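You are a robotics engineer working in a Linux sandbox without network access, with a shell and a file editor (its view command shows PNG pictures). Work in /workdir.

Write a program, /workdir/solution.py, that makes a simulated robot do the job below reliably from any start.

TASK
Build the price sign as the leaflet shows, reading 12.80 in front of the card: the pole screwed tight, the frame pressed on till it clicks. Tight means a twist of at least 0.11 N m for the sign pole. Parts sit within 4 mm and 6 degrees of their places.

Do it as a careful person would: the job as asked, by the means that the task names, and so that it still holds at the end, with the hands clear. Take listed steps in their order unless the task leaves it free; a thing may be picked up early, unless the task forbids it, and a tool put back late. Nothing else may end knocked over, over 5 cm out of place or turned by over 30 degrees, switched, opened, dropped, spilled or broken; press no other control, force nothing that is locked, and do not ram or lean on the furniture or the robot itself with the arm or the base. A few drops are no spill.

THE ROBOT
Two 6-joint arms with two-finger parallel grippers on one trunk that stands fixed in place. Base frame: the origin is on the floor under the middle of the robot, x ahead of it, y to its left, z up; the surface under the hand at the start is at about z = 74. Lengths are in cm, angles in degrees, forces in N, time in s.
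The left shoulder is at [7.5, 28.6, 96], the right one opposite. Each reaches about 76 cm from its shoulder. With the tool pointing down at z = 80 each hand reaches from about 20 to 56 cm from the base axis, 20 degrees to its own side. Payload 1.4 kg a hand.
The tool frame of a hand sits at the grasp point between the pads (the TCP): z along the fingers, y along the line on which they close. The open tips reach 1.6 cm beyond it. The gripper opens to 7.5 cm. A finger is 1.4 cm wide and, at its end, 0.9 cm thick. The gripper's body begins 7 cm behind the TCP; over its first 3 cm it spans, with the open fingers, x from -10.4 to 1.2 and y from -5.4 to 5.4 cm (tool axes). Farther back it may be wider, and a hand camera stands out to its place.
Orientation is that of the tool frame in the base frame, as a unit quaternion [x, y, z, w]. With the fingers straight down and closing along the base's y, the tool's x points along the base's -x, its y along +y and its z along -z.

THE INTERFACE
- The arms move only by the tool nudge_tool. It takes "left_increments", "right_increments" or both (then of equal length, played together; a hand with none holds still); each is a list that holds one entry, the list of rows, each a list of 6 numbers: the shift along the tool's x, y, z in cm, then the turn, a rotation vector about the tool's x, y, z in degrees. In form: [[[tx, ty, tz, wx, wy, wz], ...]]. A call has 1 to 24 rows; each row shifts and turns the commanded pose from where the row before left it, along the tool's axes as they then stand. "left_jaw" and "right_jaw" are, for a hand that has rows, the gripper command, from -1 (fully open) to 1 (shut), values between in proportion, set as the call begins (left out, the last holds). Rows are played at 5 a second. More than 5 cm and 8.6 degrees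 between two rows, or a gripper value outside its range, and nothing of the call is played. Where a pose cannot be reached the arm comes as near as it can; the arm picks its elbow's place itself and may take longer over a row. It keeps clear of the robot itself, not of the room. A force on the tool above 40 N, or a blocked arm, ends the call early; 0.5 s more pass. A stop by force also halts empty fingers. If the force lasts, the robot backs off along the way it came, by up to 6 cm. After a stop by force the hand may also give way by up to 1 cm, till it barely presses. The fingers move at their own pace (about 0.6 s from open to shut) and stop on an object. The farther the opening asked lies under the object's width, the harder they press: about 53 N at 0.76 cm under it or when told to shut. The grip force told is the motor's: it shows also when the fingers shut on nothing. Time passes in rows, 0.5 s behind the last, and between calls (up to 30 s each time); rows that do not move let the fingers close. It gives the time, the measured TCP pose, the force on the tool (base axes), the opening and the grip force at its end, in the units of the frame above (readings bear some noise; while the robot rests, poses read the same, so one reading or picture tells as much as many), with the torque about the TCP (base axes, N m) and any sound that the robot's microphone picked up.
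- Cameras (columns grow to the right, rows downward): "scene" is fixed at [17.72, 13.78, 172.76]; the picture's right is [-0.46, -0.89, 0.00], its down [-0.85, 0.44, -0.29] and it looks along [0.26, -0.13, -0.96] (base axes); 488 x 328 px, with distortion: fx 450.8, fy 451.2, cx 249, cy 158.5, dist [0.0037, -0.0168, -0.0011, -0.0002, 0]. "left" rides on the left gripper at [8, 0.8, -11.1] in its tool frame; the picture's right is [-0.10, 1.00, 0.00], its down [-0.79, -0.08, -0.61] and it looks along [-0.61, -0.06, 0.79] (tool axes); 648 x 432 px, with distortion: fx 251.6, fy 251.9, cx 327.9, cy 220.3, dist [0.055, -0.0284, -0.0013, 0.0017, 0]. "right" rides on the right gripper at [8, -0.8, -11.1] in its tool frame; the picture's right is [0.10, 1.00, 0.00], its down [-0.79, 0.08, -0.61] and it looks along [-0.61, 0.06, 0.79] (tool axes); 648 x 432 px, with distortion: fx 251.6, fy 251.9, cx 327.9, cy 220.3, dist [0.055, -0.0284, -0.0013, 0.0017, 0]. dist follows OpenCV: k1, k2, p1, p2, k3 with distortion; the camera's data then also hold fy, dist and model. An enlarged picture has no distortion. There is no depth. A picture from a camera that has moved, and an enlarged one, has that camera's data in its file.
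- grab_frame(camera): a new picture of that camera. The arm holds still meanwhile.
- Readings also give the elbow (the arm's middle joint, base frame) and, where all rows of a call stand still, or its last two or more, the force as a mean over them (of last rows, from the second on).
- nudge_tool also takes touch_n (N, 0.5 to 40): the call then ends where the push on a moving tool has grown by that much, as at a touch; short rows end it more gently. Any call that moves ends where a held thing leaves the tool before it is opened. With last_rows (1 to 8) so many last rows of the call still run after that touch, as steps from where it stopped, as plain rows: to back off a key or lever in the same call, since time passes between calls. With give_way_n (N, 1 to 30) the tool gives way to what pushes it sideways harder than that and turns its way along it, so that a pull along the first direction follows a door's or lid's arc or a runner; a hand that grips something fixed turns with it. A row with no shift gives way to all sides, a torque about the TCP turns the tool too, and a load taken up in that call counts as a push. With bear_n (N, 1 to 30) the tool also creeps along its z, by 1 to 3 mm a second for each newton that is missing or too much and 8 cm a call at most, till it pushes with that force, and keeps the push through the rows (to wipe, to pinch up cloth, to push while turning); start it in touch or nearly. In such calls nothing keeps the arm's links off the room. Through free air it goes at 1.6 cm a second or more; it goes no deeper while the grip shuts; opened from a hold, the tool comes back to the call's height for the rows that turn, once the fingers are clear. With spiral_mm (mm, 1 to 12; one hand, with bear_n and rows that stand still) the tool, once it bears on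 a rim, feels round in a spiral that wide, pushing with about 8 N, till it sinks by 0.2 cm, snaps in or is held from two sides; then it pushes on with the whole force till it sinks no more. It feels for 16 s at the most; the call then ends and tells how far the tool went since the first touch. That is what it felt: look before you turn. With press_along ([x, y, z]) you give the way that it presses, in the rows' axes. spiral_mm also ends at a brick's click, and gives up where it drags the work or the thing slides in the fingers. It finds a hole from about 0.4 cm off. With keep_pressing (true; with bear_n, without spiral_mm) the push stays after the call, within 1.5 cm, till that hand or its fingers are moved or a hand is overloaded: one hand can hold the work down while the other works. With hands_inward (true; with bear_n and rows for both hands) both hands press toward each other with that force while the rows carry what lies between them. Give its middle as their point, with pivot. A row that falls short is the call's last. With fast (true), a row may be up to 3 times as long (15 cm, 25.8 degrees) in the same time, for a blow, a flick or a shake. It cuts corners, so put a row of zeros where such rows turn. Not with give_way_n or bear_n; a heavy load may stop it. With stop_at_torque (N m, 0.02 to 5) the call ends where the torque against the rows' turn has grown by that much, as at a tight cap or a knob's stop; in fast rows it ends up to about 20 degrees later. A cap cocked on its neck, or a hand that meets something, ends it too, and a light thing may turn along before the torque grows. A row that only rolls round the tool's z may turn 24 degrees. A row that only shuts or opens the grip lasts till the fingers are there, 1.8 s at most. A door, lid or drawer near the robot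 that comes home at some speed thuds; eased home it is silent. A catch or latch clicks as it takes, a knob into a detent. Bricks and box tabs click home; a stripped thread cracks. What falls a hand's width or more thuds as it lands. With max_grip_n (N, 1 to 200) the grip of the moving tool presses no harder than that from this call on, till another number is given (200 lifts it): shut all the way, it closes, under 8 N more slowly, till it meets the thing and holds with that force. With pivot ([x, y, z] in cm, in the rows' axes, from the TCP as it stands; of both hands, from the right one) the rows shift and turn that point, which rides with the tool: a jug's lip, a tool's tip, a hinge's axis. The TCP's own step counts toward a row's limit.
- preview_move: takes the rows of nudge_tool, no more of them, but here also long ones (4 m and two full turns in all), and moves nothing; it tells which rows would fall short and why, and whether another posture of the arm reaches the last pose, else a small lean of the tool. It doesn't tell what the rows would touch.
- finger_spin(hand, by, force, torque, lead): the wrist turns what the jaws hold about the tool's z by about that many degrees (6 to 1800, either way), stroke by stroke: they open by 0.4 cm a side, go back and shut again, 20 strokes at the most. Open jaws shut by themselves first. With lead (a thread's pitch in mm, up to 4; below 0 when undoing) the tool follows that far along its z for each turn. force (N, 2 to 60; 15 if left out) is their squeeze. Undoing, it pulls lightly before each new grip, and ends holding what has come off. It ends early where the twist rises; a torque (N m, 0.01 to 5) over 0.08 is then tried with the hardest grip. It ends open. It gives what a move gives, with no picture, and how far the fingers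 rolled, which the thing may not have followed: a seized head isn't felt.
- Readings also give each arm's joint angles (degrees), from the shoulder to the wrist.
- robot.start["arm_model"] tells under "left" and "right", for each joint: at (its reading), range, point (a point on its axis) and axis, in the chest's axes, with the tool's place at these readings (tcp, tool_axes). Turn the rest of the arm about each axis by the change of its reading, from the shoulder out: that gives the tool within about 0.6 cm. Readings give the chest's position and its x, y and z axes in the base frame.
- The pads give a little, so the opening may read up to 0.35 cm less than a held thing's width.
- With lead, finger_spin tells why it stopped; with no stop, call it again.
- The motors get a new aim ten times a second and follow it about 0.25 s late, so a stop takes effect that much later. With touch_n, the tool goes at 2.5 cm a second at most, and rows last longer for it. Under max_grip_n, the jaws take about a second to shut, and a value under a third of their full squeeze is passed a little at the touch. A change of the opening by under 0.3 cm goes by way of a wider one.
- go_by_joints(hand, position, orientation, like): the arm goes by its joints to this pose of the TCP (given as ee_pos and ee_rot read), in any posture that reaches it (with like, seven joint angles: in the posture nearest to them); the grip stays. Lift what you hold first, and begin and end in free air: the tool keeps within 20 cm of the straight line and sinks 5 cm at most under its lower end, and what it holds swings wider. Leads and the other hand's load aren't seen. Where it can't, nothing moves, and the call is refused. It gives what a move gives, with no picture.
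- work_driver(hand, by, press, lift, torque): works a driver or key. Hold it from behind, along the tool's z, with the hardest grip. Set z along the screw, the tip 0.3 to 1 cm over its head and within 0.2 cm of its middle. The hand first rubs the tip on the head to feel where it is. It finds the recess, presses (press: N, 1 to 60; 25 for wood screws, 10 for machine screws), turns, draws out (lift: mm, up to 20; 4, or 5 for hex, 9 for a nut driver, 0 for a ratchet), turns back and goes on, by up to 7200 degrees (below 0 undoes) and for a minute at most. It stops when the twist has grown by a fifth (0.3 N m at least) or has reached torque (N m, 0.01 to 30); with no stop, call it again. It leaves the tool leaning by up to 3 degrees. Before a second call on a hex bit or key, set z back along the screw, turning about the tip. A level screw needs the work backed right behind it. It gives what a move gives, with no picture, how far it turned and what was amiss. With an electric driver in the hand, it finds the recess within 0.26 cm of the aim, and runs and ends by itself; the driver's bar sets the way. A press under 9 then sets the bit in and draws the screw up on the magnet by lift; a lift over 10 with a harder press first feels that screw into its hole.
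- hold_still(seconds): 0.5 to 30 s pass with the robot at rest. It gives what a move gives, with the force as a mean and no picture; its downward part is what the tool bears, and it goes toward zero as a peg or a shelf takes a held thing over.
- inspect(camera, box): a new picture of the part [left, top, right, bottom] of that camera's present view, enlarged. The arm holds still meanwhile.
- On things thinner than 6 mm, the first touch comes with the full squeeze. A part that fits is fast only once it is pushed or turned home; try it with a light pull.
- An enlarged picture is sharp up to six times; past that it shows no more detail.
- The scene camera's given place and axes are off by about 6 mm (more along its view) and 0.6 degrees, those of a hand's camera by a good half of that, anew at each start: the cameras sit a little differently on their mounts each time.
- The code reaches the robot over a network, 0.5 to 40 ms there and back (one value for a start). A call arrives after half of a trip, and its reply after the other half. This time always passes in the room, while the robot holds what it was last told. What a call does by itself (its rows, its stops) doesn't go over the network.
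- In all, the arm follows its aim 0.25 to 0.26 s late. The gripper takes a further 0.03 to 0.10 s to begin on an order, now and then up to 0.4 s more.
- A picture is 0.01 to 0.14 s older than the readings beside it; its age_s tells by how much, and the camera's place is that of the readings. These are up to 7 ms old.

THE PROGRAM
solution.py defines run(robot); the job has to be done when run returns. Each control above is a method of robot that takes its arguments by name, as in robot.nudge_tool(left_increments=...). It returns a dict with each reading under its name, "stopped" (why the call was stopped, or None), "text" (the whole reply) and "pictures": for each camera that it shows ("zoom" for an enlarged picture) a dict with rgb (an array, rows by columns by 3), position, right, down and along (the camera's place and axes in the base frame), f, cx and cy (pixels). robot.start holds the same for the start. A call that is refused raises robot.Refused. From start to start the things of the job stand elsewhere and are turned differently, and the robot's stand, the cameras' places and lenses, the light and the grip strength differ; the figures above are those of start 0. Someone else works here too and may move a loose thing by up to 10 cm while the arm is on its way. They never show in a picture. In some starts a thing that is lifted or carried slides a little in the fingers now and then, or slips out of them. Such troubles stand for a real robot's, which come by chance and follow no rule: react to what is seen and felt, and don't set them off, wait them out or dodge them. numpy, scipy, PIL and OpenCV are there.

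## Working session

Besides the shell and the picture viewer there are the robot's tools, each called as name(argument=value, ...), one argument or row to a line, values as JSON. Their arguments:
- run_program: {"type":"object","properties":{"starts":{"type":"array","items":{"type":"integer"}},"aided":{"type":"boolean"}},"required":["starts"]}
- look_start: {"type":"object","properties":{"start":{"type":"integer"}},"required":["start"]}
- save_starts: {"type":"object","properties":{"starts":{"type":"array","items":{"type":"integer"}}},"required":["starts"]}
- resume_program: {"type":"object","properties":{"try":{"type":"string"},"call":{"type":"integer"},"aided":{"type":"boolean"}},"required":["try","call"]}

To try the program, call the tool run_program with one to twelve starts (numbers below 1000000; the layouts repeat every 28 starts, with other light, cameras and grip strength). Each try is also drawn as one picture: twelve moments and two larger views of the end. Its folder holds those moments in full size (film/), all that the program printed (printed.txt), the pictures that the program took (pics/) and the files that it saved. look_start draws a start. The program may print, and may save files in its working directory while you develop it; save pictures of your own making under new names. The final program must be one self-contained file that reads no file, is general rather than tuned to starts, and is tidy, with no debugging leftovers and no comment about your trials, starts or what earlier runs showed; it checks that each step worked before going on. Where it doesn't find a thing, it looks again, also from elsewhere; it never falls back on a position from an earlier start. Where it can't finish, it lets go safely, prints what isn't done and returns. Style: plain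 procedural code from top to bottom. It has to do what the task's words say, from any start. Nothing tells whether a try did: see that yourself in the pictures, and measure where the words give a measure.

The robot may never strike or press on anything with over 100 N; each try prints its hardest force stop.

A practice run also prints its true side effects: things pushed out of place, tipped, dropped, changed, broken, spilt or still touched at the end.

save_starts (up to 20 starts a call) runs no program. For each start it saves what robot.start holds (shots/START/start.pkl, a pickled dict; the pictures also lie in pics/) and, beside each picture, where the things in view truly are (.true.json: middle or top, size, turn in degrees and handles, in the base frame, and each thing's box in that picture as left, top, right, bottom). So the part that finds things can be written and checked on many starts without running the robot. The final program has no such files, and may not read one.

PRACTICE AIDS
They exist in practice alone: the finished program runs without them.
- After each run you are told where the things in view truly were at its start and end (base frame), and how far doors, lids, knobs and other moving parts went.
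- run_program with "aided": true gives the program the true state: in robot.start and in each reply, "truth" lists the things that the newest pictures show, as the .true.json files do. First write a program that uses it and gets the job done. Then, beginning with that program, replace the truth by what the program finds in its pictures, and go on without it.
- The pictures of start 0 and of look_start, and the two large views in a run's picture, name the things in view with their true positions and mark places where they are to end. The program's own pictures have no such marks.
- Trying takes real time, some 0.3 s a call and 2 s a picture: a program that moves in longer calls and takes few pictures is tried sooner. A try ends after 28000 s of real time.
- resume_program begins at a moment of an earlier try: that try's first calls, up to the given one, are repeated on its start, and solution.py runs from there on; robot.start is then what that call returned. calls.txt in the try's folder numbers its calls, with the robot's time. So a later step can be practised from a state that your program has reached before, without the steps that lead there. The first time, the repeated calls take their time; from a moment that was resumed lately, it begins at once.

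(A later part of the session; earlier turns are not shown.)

run_program(
  starts=[0,4,19],
  aided=true,
)

```text
start 0: the program ran to its end; ended at 255 s after 171 calls; force stops 0; side effects: none; picture: runs/017_start0/film.png
truly, at the start (base frame, cm): number one tile middle [40.9, -19.6, 77.6], turned -94.0 degrees; number two tile middle [33.6, -21.7, 77.6], turned -94.0 degrees; number eight tile middle [34.7, -6.1, 77.6], turned -94.0 degrees; number zero tile middle [41.7, -9.3, 77.6], turned -94.0 degrees; rice wine card middle [48.8, -16.7, 80.5], turned -94.0 degrees; sign pole middle [35.7, 26.3, 80.4], turned -87.0 degrees; number frame middle [50.5, 27.6, 77.0], turned 111.0 degrees; number five tile middle [33.9, -16.5, 77.6], turned -94.0 degrees; number three tile middle [34.3, -11.3, 77.6], turned -94.0 degrees; number nine tile middle [41.3, -14.4, 77.6], turned -94.0 degrees; tile holder middle [37.7, -14.2, 75.0], turned -94.0 degrees; sign foot middle [43.1, 5.5, 75.6], turned -90.0 degrees; card holder middle [48.9, -16.7, 75.2], turned -94.0 degrees; peg board middle [40.7, 26.6, 75.2], turned -87.0 degrees; display hook middle [34.4, -45.1, 78.7], turned -90.0 degrees; display hook middle [34.4, -50.5, 78.7], turned -90.0 degrees
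truly, at the end (base frame, cm): number one tile middle [40.9, -19.6, 77.6], turned -94.0 degrees; number two tile middle [33.6, -21.7, 77.6], turned -94.0 degrees; number eight tile middle [34.7, -6.1, 77.6], turned -94.0 degrees; number zero tile middle [41.7, -9.3, 77.6], turned -94.0 degrees; rice wine card middle [48.8, -16.7, 80.5], turned -94.0 degrees; sign pole middle [43.1, 5.6, 81.3], turned -18.0 degrees; number frame middle [42.4, 6.0, 88.7], turned -92.0 degrees; sign foot middle [43.1, 5.6, 75.6], turned -89.0 degrees; display hook middle [34.4, -45.1, 78.7], turned -90.0 degrees; number three tile middle [34.3, -11.3, 77.6], turned -94.0 degrees; number five tile middle [33.9, -16.5, 77.6], turned -94.0 degrees; number nine tile middle [41.3, -14.4, 77.6], turned -94.0 degrees; display hook middle [34.4, -50.5, 78.7], turned -90.0 degrees; tile holder middle [37.7, -14.2, 75.0], turned -94.0 degrees; leaflet middle [69.5, 12.8, 87.3], turned -94.0 degrees; peg board middle [40.7, 26.6, 75.2], turned -87.0 degrees

start 4: the program ran to its end; ended at 241 s after 161 calls; force stops 0; side effects: none; picture: runs/017_start4/film.png
truly, at the start (base frame, cm): number one tile middle [42.3, -19.8, 77.6], turned -84.0 degrees; number two tile middle [35.4, -23.2, 77.6], turned -84.0 degrees; number eight tile middle [33.8, -7.7, 77.6], turned -84.0 degrees; number zero tile middle [41.2, -9.5, 77.6], turned -84.0 degrees; rice wine card middle [48.9, -14.2, 80.5], turned -89.0 degrees; sign pole middle [30.4, 31.8, 80.4], turned -96.0 degrees; number frame middle [39.8, 30.8, 78.2], turned -96.0 degrees; display hook middle [29.4, -45.5, 78.7], turned -90.0 degrees; display hook middle [29.4, -50.9, 78.7], turned -90.0 degrees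; display hook middle [29.4, -40.1, 78.7], turned -90.0 degrees; sign foot middle [38.1, 10.5, 75.6], turned -90.0 degrees; hook holder middle [31.4, -45.5, 76.8], turned -90.0 degrees; chalk box middle [27.6, -63.5, 79.3], turned -95.0 degrees; number three tile middle [34.3, -12.9, 77.6], turned -84.0 degrees; peg board middle [35.3, 31.3, 75.2], turned -96.0 degrees; number nine tile middle [41.7, -14.7, 77.6], turned -84.0 degrees
truly, at the end (base frame, cm): number one tile middle [42.3, -19.8, 77.6], turned -84.0 degrees; number two tile middle [35.4, -23.2, 77.6], turned -84.0 degrees; number eight tile middle [33.8, -7.7, 77.6], turned -84.0 degrees; number zero tile middle [41.2, -9.5, 77.6], turned -84.0 degrees; rice wine card middle [48.9, -14.2, 80.5], turned -89.0 degrees; sign pole middle [38.1, 10.6, 81.3], turned -37.0 degrees; number frame middle [38.1, 10.6, 88.1], turned -90.0 degrees; sign foot middle [38.1, 10.6, 75.6], turned -90.0 degrees; display hook middle [29.4, -40.1, 78.7], turned -90.0 degrees; display hook middle [29.4, -45.5, 78.7], turned -90.0 degrees; number five tile middle [34.9, -18.0, 77.6], turned -84.0 degrees; leaflet middle [63.3, 13.9, 87.3], turned -88.0 degrees; hook holder middle [31.4, -45.5, 76.8], turned -90.0 degrees; display hook middle [29.4, -50.9, 78.7], turned -90.0 degrees; peg board middle [35.3, 31.3, 75.2], turned -96.0 degrees; number three tile middle [34.3, -12.9, 77.6], turned -84.0 degrees

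start 19: the program ran to its end; ended at 229 s after 156 calls; force stops 1, the hardest at 40 N; side effects: none; picture: runs/017_start19/film.png
truly, at the start (base frame, cm): number one tile middle [37.1, -22.3, 77.6], turned -78.0 degrees; number two tile middle [30.6, -26.3, 77.6], turned -78.0 degrees; number eight tile middle [27.4, -11.1, 77.6], turned -78.0 degrees; number zero tile middle [35.0, -12.1, 77.6], turned -78.0 degrees; rice wine card middle [50.1, -8.4, 80.5], turned -89.0 degrees; sign pole middle [30.3, 25.5, 80.4], turned -95.0 degrees; number frame middle [45.7, 26.1, 77.0], turned -26.0 degrees; number three tile middle [28.4, -16.2, 77.6], turned -78.0 degrees; number nine tile middle [36.0, -17.2, 77.6], turned -78.0 degrees; number five tile middle [29.5, -21.3, 77.6], turned -78.0 degrees; tile holder middle [32.5, -18.0, 75.0], turned -78.0 degrees; sign foot middle [38.1, 5.5, 75.6], turned -90.0 degrees; peg board middle [35.3, 25.0, 75.2], turned -95.0 degrees; card holder middle [50.2, -8.4, 75.2], turned -89.0 degrees; leaflet middle [64.8, 13.9, 87.3], turned -88.0 degrees; display hook middle [29.4, -45.1, 78.7], turned -90.0 degrees
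truly, at the end (base frame, cm): number one tile middle [37.1, -22.3, 77.6], turned -78.0 degrees; number two tile middle [30.6, -26.3, 77.6], turned -78.0 degrees; number eight tile middle [27.4, -11.1, 77.6], turned -78.0 degrees; number zero tile middle [35.0, -12.1, 77.6], turned -78.0 degrees; rice wine card middle [50.1, -8.4, 80.5], turned -89.0 degrees; sign pole middle [38.1, 5.6, 81.3], turned -26.0 degrees; number frame middle [38.1, 5.6, 88.1], turned -91.0 degrees; sign foot middle [38.1, 5.6, 75.6], turned -89.0 degrees; number five tile middle [29.5, -21.3, 77.6], turned -78.0 degrees; display hook middle [29.4, -45.1, 78.7], turned -90.0 degrees; card holder middle [50.2, -8.4, 75.2], turned -89.0 degrees; number three tile middle [28.4, -16.2, 77.6], turned -78.0 degrees; number nine tile middle [36.0, -17.2, 77.6], turned -78.0 degrees; peg board middle [35.3, 25.0, 75.2], turned -95.0 degrees; display hook middle [29.4, -50.5, 78.7], turned -90.0 degrees; tile holder middle [32.5, -18.0, 75.0], turned -78.0 degrees
```

```bash
cd /workdir && ls && for s in 0 4 19; do echo "=== $s"; grep -v obs runs/017_start$s/log.txt | cut -c1-220 | head -70; done
```

```text
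__pycache__
dev
pics
runs
shots
solution.py
src
start0
=== 0
[14 20]     foot [43.06  5.45 74.01] yaw -90.0 up [0.02 0.  ]
[14 20]     board [40.61 26.69 74.02] yaw -86.7 up [-0.04 -0.  ]
[14 20]     pole [35.53 26.46 75.2 ] yaw -87.0 up [0.28 0.07]
[14 20]     frame [50.41 27.66 73.94] yaw 111.6 up [0.45 0.06]
[14 20]     rack [ 37.55 -14.32  73.99] yaw -94.4 up [-0.    0.05]
[14 20]     easel [ 48.76 -16.9   74.  ] yaw -94.1 up [-0.01 -0.02]
[14 20] [-0.09  0.09  1.98  1.08 -1.5  -0.14] [ 0.72 -0.11  0.1   0.25  1.44 -0.46]
[14 20] CHECKPOINT survey
[26 29] pick True {'left': 2.12, 'right': 7.48}
[40 44] 0.1864855732317587
[41 46] down [-0.12 -0.12  2.56]
[43 52] stroke 0 twist 0.17 ([-5.8, 2.2, 13.0], [0.12, -0.45, 0.05]) 2.12
[44 59] stroke 0 twist 0.28 ([-1.4, 0.7, 14.8], [-0.52, -0.97, 0.05]) 2.1
[55 74]     TRUE sign pole [43.1, 5.5, 81.6] 151.0 0 [76.3, 86.8]
[55 74]     TRUE sign foot [43.1, 5.5, 75.6] -90.0 0 [74.0, 77.2]
[57 82] stroke 1 twist 0.15 ([-4.3, 2.7, 14.9], [0.1, -0.31, 0.08]) 2.08
[58 88] stroke 1 twist 0.22 ([0.1, -2.5, 18.0], [-0.28, -0.4, 0.07]) 2.11
[66 100]     TRUE sign pole [43.1, 5.5, 81.5] -37.0 0 [76.3, 86.8]
[66 100]     TRUE sign foot [43.1, 5.5, 75.6] -90.0 0 [74.0, 77.2]
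[68 109] stroke 2 twist 0.18 ([2.5, -2.7, 17.4], [0.48, -0.02, 0.11]) 2.11
[69 113] stroke 2 twist 0.19 ([-0.8, -1.0, 15.8], [-0.24, -0.62, 0.05]) 2.11
[76 124]     TRUE sign pole [43.1, 5.5, 81.4] 133.0 0 [76.2, 86.7]
[76 124]     TRUE sign foot [43.1, 5.5, 75.6] -90.0 0 [74.0, 77.2]
[78 133] stroke 3 twist 0.25 ([3.1, -2.6, 17.1], [0.56, 0.32, 0.08]) 2.09
[79 139] stroke 3 twist 0.23 ([-0.2, -0.8, 15.5], [-0.2, -0.5, 0.03]) 2.09
[86 151]     TRUE sign pole [43.1, 5.5, 81.4] -55.0 0 [76.1, 86.6]
[86 151]     TRUE sign foot [43.1, 5.5, 75.6] -90.0 0 [74.0, 77.2]
[88 158] stroke 4 twist 0.19 ([5.9, -5.0, 17.3], [0.21, 0.05, 0.11]) 2.08
[89 162] stroke 4 twist 0.20 ([1.1, -0.9, 16.1], [-0.26, -0.3, 0.04]) 2.08
[96 173]     TRUE sign pole [43.1, 5.5, 81.3] 116.0 0 [76.1, 86.6]
[96 173]     TRUE sign foot [43.1, 5.5, 75.6] -90.0 0 [74.0, 77.2]
[98 182] stroke 5 twist 0.21 ([4.2, -5.1, 15.4], [0.48, 0.29, 0.11]) 2.07
[99 185]   nudge_tool {'stop_at_torque': 0.2} | STOP stopped in row 9 (left hand): the torque grew by the amount asked; the commanded pose is now the measured one []
[99 185] stroke 5 twist 0.00 ([-3.1, 3.2, -0.6], [-0.03, 0.02, 0.0]) 2.08
[100 185]     TRUE sign pole [43.0, 5.5, 81.3] -17.0 0 [76.0, 86.5]
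[100 185]     TRUE sign foot [43.0, 5.5, 75.6] -89.0 0 [74.0, 77.2]
[102 187] 0 twist -0.04 ([1.3, -1.4, 18.2], [-0.01, 0.0, 0.03]) -17.0 -89.0 2.08
[104 188] 4 twist 0.40 ([1.5, -0.8, 17.4], [0.17, -0.18, 0.39]) -18.0 -89.0 2.08
[106 189] 8 twist 0.48 ([-1.2, 2.1, 17.8], [0.16, -0.18, 0.42]) -18.0 -89.0 2.08
[108 190] 12 twist 0.42 ([2.0, -1.7, 18.3], [0.14, -0.13, 0.47]) -18.0 -89.0 2.09
[110 192] 16 twist 0.37 ([4.1, -4.9, 17.5], [0.25, 0.0, 0.42]) -18.0 -89.0 2.09
[112 193] 20 twist 0.34 ([-0.4, -0.6, 17.9], [0.08, -0.44, 0.37]) -18.0 -89.0 2.1
[114 194] 24 twist 0.41 ([-4.5, 0.8, 16.1], [0.06, -0.41, 0.49]) -18.0 -89.0 2.1
[116 195] 28 twist 0.52 ([-0.9, -1.0, 17.6], [-0.01, -0.35, 0.49]) -18.0 -89.0 2.08
[118 196] 32 twist 0.40 ([-5.7, 2.3, 16.2], [0.07, -0.5, 0.49]) -18.0 -89.0 2.1
[120 198] 36 twist 0.36 ([3.2, -2.6, 16.9], [-0.23, -0.19, 0.23]) -18.0 -89.0 2.1
[124 203]     TRUE sign pole [43.1, 5.6, 81.3] -18.0 0 [76.0, 86.5]
[124 203]     TRUE sign foot [43.1, 5.6, 75.6] -89.0 0 [74.0, 77.2]
[124 203] CHECKPOINT pole
[134 217] pick True {'left': 2.92, 'right': 7.48} -1.0
[151 239] 0.18813132286639897
[152 242] down [-0.09 -0.24 10.07] ([2.9, -2.6, 6.2], [0.01, 0.1, -0.02])
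[152 242] CHECKPOINT onpin
[154 243] press 4 [-0.12 -0.21  9.99] ([1.0, -1.2, 9.1], [-0.04, 0.13, 0.03])
[154 243]     TRUE number frame [42.8, 5.7, 89.6] -90.0 1 [86.5, 92.7]
[156 244] press 8 [-0.06 -0.25  9.95] ([4.6, -4.2, 11.6], [0.08, 0.13, 0.06])
[156 244]     TRUE number frame [42.8, 5.7, 89.6] -90.0 1 [86.5, 92.6]
[158 245] press 12 [-0.01 -0.32  9.83] ([0.7, -1.6, 14.8], [-0.05, 0.06, 0.07])
[158 245]     TRUE number frame [42.8, 5.7, 89.6] -90.0 1 [86.5, 92.7]
[160 246] press 16 [ 0.07 -0.32  9.75] ([0.7, -1.2, 18.0], [-0.01, 0.08, 0.03])
[160 246]     TRUE number frame [42.8, 5.7, 89.6] -90.0 1 [86.5, 92.7]
[162 247] press 20 [ 0.01 -0.34  9.65] ([-3.4, 2.7, 18.8], [-0.06, 0.01, 0.06])
[162 247]     TRUE number frame [42.8, 5.7, 89.6] -90.0 1 [86.5, 92.7]
[164 248] press 25 [ 0.01 -0.51  9.45] ([0.8, -0.6, 25.8], [0.04, 0.08, 0.04])
[164 248]     TRUE number frame [42.8, 5.7, 89.6] -90.0 1 [86.5, 92.7]
[166 249] press 30 [ 0.07 -0.6   9.14] ([1.2, -2.2, 29.1], [-0.04, 0.07, 0.01])
[166 249]     TRUE number frame [42.8, 5.7, 89.6] -90.0 1 [86.4, 92.7]
[171 255]     TRUE number frame [42.4, 6.0, 88.7] -92.0 16 [84.0, 93.4]
[171 255]     TRUE sign pole [43.1, 5.6, 81.3] -18.0 0 [76.0, 86.5]
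[171 255]     TRUE sign foot [43.1, 5.6, 75.6] -89.0 0 [74.0, 77.2]
=== 4
[14 20]     foot [38.18 10.47 74.  ] yaw -90.0 up [0.01 0.  ]
[14 20]     board [35.26 31.39 74.02] yaw -95.8 up [-0.   -0.01]
[14 20]     pole [30.27 31.88 75.21] yaw -96.0 up [-0.19  0.16]
[14 20]     frame [39.74 30.93 75.13] yaw -95.8 up [ 0.06 -0.03]
[14 20]     rack [ 38.15 -15.38  74.01] yaw -83.8 up [-0.01 -0.01]
[14 20]     easel [ 49.09 -14.53  73.99] yaw -89.5 up [-0.01  0.  ]
[14 20] [-0.02  0.44  0.34 -0.11 -1.51  2.64] [ 0.41 -0.34  0.39 -0.03  1.18 -0.14]
[14 20] CHECKPOINT survey
[21 26] pick True {'left': 2.07, 'right': 7.52}
[34 39] 0.11231901424026892
[35 41] down [-0.07  0.09  3.2 ]
[42 48] wiggle 0.25 [-0.07  0.1   3.2 ]
[49 56] wiggle 0.45 [-0.08  0.04  2.73]
[51 63] stroke 0 twist 0.09 ([-1.0, 0.6, 13.7], [0.12, -0.13, 0.09]) 2.1
[52 69] stroke 0 twist 0.06 ([2.8, -1.9, 14.0], [0.16, -0.06, 0.11]) 2.09
[59 81]     TRUE sign pole [38.1, 10.5, 81.6] 133.0 0 [76.3, 86.8]
[59 81]     TRUE sign foot [38.1, 10.5, 75.6] -90.0 0 [74.0, 77.2]
[61 89] stroke 1 twist 0.14 ([-2.4, 0.5, 14.3], [0.17, -0.2, 0.14]) 2.09
[62 93] stroke 1 twist 0.11 ([2.6, -3.0, 17.2], [0.19, -0.03, 0.11]) 2.09
[69 104]     TRUE sign pole [38.1, 10.5, 81.5] -56.0 0 [76.3, 86.8]
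[69 104]     TRUE sign foot [38.1, 10.5, 75.6] -90.0 0 [74.0, 77.2]
[71 112] stroke 2 twist 0.21 ([-2.6, 1.3, 15.8], [0.25, -0.15, 0.1]) 2.12
[72 117] stroke 2 twist 0.19 ([2.3, -1.6, 16.2], [-0.09, -0.25, -0.03]) 2.12
[82 131]     TRUE sign pole [38.1, 10.5, 81.4] 116.0 0 [76.2, 86.7]
[82 131]     TRUE sign foot [38.1, 10.5, 75.6] -90.0 0 [74.0, 77.2]
[84 139] stroke 3 twist 0.10 ([-2.3, 0.4, 15.0], [0.32, -0.16, 0.12]) 2.08
[85 143] stroke 3 twist 0.10 ([-3.3, 2.1, 16.1], [-0.35, -0.65, 0.0]) 2.08
[91 154]     TRUE sign pole [38.1, 10.5, 81.4] -74.0 0 [76.1, 86.6]
[91 154]     TRUE sign foot [38.1, 10.5, 75.6] -90.0 0 [74.0, 77.2]
[93 162] stroke 4 twist 0.15 ([-1.1, -0.1, 17.0], [0.29, 0.12, 0.09]) 2.08
[94 168] stroke 4 twist 0.13 ([0.5, -2.6, 15.0], [-0.2, -0.23, 0.11]) 2.08
[101 180]     TRUE sign pole [38.1, 10.5, 81.3] 97.0 0 [76.1, 86.6]
[101 180]     TRUE sign foot [38.1, 10.5, 75.6] -90.0 0 [74.0, 77.2]
[103 189] stroke 5 twist 0.19 ([-0.6, 0.5, 16.0], [0.27, 0.06, 0.05]) 2.07
[104 194]   nudge_tool {'stop_at_torque': 0.2} | STOP stopped in row 8 (left hand): the torque grew by the amount asked; the commanded pose is now the measured one []
[104 194] stroke 5 twist 0.00 ([0.0, -0.7, 0.6], [0.18, 0.08, 0.0]) 2.06
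[105 194]     TRUE sign pole [38.1, 10.6, 81.3] -36.0 0 [76.0, 86.5]
[105 194]     TRUE sign foot [38.1, 10.6, 75.6] -90.0 0 [74.0, 77.2]
[107 196] 0 twist -0.01 ([0.0, 0.2, 16.8], [-0.06, -0.14, 0.05]) -36.0 -90.0 2.06
[109 197] 4 twist 0.44 ([-3.5, 1.7, 17.8], [0.09, -0.2, 0.5]) -37.0 -90.0 2.07
[113 202]     TRUE sign pole [38.1, 10.6, 81.3] -37.0 0 [76.0, 86.5]
[113 202]     TRUE sign foot [38.1, 10.6, 75.6] -90.0 0 [74.0, 77.2]
[113 202] CHECKPOINT pole
[125 212] pick True {'left': 2.92, 'right': 7.52} -1.0
[141 226] 0.18544286211486838
[142 228] down [-0.11 -0.12  9.57] ([1.1, 0.1, -0.2], [0.02, 0.02, -0.01])
[142 228] CHECKPOINT onpin
[144 229] press 4 [-0.02 -0.21  8.9 ] ([0.9, 0.7, 0.8], [0.05, 0.01, 0.04])
[144 229]     TRUE number frame [38.1, 10.6, 88.3] -90.0 0 [85.2, 91.4]
[145 230]   nudge_tool {} |  heard: snap ['heard']
[146 230] press 8 [-0.04 -0.12  8.66] ([-1.0, 1.9, 2.2], [-0.06, 0.0, 0.05])
[146 230]     TRUE number frame [38.1, 10.6, 88.1] -90.0 0 [85.0, 91.1]
[148 231] press 12 [ 0.11 -0.24  8.61] ([3.6, -2.1, 7.1], [0.02, 0.03, -0.02])
[148 231]     TRUE number frame [38.1, 10.6, 88.1] -90.0 0 [85.0, 91.1]
[150 232] press 16 [ 0.12 -0.26  8.56] ([2.0, -0.6, 12.5], [-0.05, 0.04, -0.01])
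[150 232]     TRUE number frame [38.1, 10.6, 88.1] -90.0 0 [85.0, 91.1]
[152 233] press 20 [ 0.06 -0.24  8.53] ([2.5, -2.0, 16.2], [0.14, 0.14, 0.08])
[152 233]     TRUE number frame [38.1, 10.6, 88.1] -90.0 0 [85.0, 91.2]
[154 234] press 25 [ 0.1  -0.29  8.44] ([2.4, -2.0, 20.6], [-0.02, 0.03, 0.02])
[154 234]     TRUE number frame [38.1, 10.6, 88.1] -90.0 0 [85.0, 91.1]
[156 235] press 30 [ 0.06 -0.41  8.33] ([0.4, -0.6, 23.7], [0.15, 0.14, 0.02])
[156 235]     TRUE number frame [38.1, 10.6, 88.1] -90.0 0 [85.0, 91.2]
[161 240]     TRUE number frame [38.1, 10.6, 88.1] -90.0 0 [85.0, 91.1]
[161 240]     TRUE sign pole [38.1, 10.6, 81.3] -37.0 0 [76.0, 86.5]
[161 240]     TRUE sign foot [38.1, 10.6, 75.6] -90.0 0 [74.0, 77.2]
[161 240]     frame [37.94 10.49 84.9 ] yaw -90.3 up [ 0.51 -0.13]
[161 240]     foot [38.02 10.39 74.05] yaw -90.0 up [ 0.02 -0.03]
[161 240] CHECKPOINT frame
=== 19
[14 19]     foot [38.2   5.43 74.01] yaw -90.0 up [0.02 0.  ]
[14 19]     board [35.18 25.04 74.01] yaw -94.9 up [-0.03  0.  ]
[14 19]     pole [30.16 25.51 75.21] yaw -95.0 up [-0.17 -0.04]
[14 19]     frame [45.66 26.23 73.96] yaw -25.1 up [-0.03  0.25]
[14 19]     rack [ 32.62 -18.24  74.  ] yaw -77.9 up [-0.01  0.05]
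[14 19]     easel [50.43 -8.56 73.99] yaw -88.8 up [-0.02 -0.01]
[14 19] [-0.11 -0.03  1.39  0.49 -1.02  0.46] [ 0.47 -1.03 -0.41 -1.11  1.29 -1.54]
[14 19] CHECKPOINT survey
[27 30] pick True {'left': 2.07, 'right': 7.51}
[44 46] 0.06462599054213712
[45 48] down [-0.05 -0.1   2.41]
[47 56] stroke 0 twist 0.18 ([-2.8, 2.0, 13.8], [0.1, -0.2, 0.11]) 2.07
[48 62] stroke 0 twist 0.33 ([-0.1, -2.1, 14.1], [-0.37, -0.88, 0.05]) 2.08
[59 76]     TRUE sign pole [38.1, 5.6, 81.6] 146.0 0 [76.3, 86.8]
[59 76]     TRUE sign foot [38.1, 5.5, 75.6] -90.0 0 [74.0, 77.2]
[61 84] stroke 1 twist 0.07 ([1.7, -1.8, 19.9], [0.33, 0.31, 0.12]) 2.07
[62 88] stroke 1 twist 0.15 ([-1.0, -0.9, 18.1], [-0.25, -0.49, 0.11]) 2.07
[69 100]     TRUE sign pole [38.1, 5.6, 81.5] -44.0 0 [76.3, 86.8]
[69 100]     TRUE sign foot [38.1, 5.6, 75.6] -90.0 0 [74.0, 77.2]
[71 108] stroke 2 twist 0.22 ([-2.3, 0.1, 14.5], [0.6, 0.2, 0.12]) 2.06
[72 111] stroke 2 twist 0.16 ([4.2, -4.6, 15.2], [0.36, 0.19, 0.12]) 2.06
[78 122]     TRUE sign pole [38.1, 5.6, 81.4] 127.0 0 [76.2, 86.7]
[78 122]     TRUE sign foot [38.1, 5.6, 75.6] -90.0 0 [74.0, 77.2]
[80 131] stroke 3 twist 0.17 ([0.0, 0.4, 16.8], [0.12, 0.13, 0.12]) 2.09
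[81 136] stroke 3 twist 0.13 ([3.4, -3.3, 16.0], [0.29, 0.53, 0.09]) 2.09
[87 146]     TRUE sign pole [38.1, 5.6, 81.4] -62.0 0 [76.1, 86.6]
[87 146]     TRUE sign foot [38.1, 5.6, 75.6] -90.0 0 [74.0, 77.2]
[89 155] stroke 4 twist 0.24 ([-0.8, -0.2, 15.5], [0.37, 0.35, 0.11]) 2.09
[90 160] stroke 4 twist 0.24 ([0.9, -1.5, 16.0], [0.03, -0.16, 0.08]) 2.09
[96 171]     TRUE sign pole [38.1, 5.6, 81.3] 110.0 0 [76.1, 86.6]
[96 171]     TRUE sign foot [38.1, 5.6, 75.6] -90.0 0 [74.0, 77.2]
[98 178] stroke 5 twist 0.22 ([-4.1, 3.6, 14.1], [-0.06, -0.1, 0.11]) 2.09
[99 182]   nudge_tool {'stop_at_torque': 0.2} | STOP stopped in row 8 (left hand): the torque grew by the amount asked; the commanded pose is now the measured one []
[99 182] stroke 5 twist 0.00 ([-2.2, 3.0, -0.6], [-0.06, 0.16, 0.05]) 2.09
[100 182]     TRUE sign pole [38.1, 5.6, 81.3] -25.0 0 [76.0, 86.5]
[100 182]     TRUE sign foot [38.1, 5.6, 75.6] -89.0 0 [74.0, 77.2]
[102 184] 0 twist -0.01 ([0.8, -0.4, 17.6], [-0.17, -0.15, 0.05]) -25.0 -89.0 2.09
[104 185] 4 twist 0.42 ([-0.3, -0.7, 17.2], [0.19, -0.16, 0.49]) -26.0 -89.0 2.09
[108 190]     TRUE sign pole [38.1, 5.6, 81.3] -26.0 0 [76.0, 86.5]
[108 190]     TRUE sign foot [38.1, 5.6, 75.6] -89.0 0 [74.0, 77.2]
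[108 190] CHECKPOINT pole
[122 203] pick True {'left': 2.95, 'right': 7.51} -1.0
[136 216] 0.12680648926967544
[137 218] down [ 0.09  0.11 10.1 ] ([1.5, -0.7, 2.1], [0.0, 0.05, -0.02])
[137 218] CHECKPOINT onpin
[139 220] press 4 [ 0.09  0.12 10.05] ([3.3, -3.8, 7.4], [0.0, 0.14, 0.03])
[139 220]     TRUE number frame [38.2, 5.5, 89.6] -91.0 1 [86.5, 92.7]
[141 220] press 8 [0.12 0.09 9.98] ([1.2, -1.5, 9.7], [0.03, 0.11, -0.02])
[141 220]     TRUE number frame [38.2, 5.5, 89.6] -91.0 1 [86.5, 92.6]
[143 221] press 12 [0.15 0.04 9.91] ([2.4, -2.2, 13.6], [0.03, 0.16, 0.01])
[143 221]     TRUE number frame [38.2, 5.5, 89.6] -91.0 1 [86.5, 92.7]
[145 222] press 16 [ 0.16 -0.02  9.85] ([0.0, -0.8, 16.2], [0.07, 0.11, 0.01])
[145 222]     TRUE number frame [38.2, 5.5, 89.6] -91.0 1 [86.5, 92.6]
[147 223] press 20 [ 0.15 -0.02  9.77] ([0.4, 0.3, 20.2], [0.04, 0.19, -0.02])
[147 223]     TRUE number frame [38.2, 5.5, 89.6] -91.0 1 [86.5, 92.6]
[149 224] press 25 [ 0.16 -0.21  9.6 ] ([0.6, 0.4, 24.2], [0.02, 0.19, -0.04])
[149 224]     TRUE number frame [38.2, 5.5, 89.6] -91.0 1 [86.5, 92.6]
[150 225]   nudge_tool {} | STOP heard: snap stops so far: 1, the hardest at 40 N stopped in row 1 (left hand): the force on the tool passed its limit at 40 N (the readings are from after the stop); the commanded pose is
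[151 225] press 30 [-0.04 -0.15  8.5 ] ([1.8, -1.3, 1.3], [-0.37, -0.16, -0.09])
[151 225]     TRUE number frame [38.1, 5.6, 88.1] -91.0 0 [85.0, 91.2]
[152 226]   nudge_tool {} |  stops so far: 1, the hardest at 40 N ['stops so far']
[153 227]   nudge_tool {} |  stops so far: 1, the hardest at 40 N ['stops so far']
[154 228]   nudge_tool {} |  stops so far: 1, the hardest at 40 N ['stops so far']
[156 228]     TRUE number frame [38.1, 5.6, 88.1] -91.0 0 [85.0, 91.1]
[156 228]     TRUE sign pole [38.1, 5.6, 81.3] -26.0 0 [76.0, 86.5]
[156 228]     TRUE sign foot [38.1, 5.6, 75.6] -89.0 0 [74.0, 77.2]
[156 228]     frame [38.05  5.59 84.92] yaw -90.4 up [0.84 0.01]
[156 228]     foot [38.15  5.49 74.04] yaw -90.0 up [ 0.06 -0.14]
[156 228] CHECKPOINT frame
```

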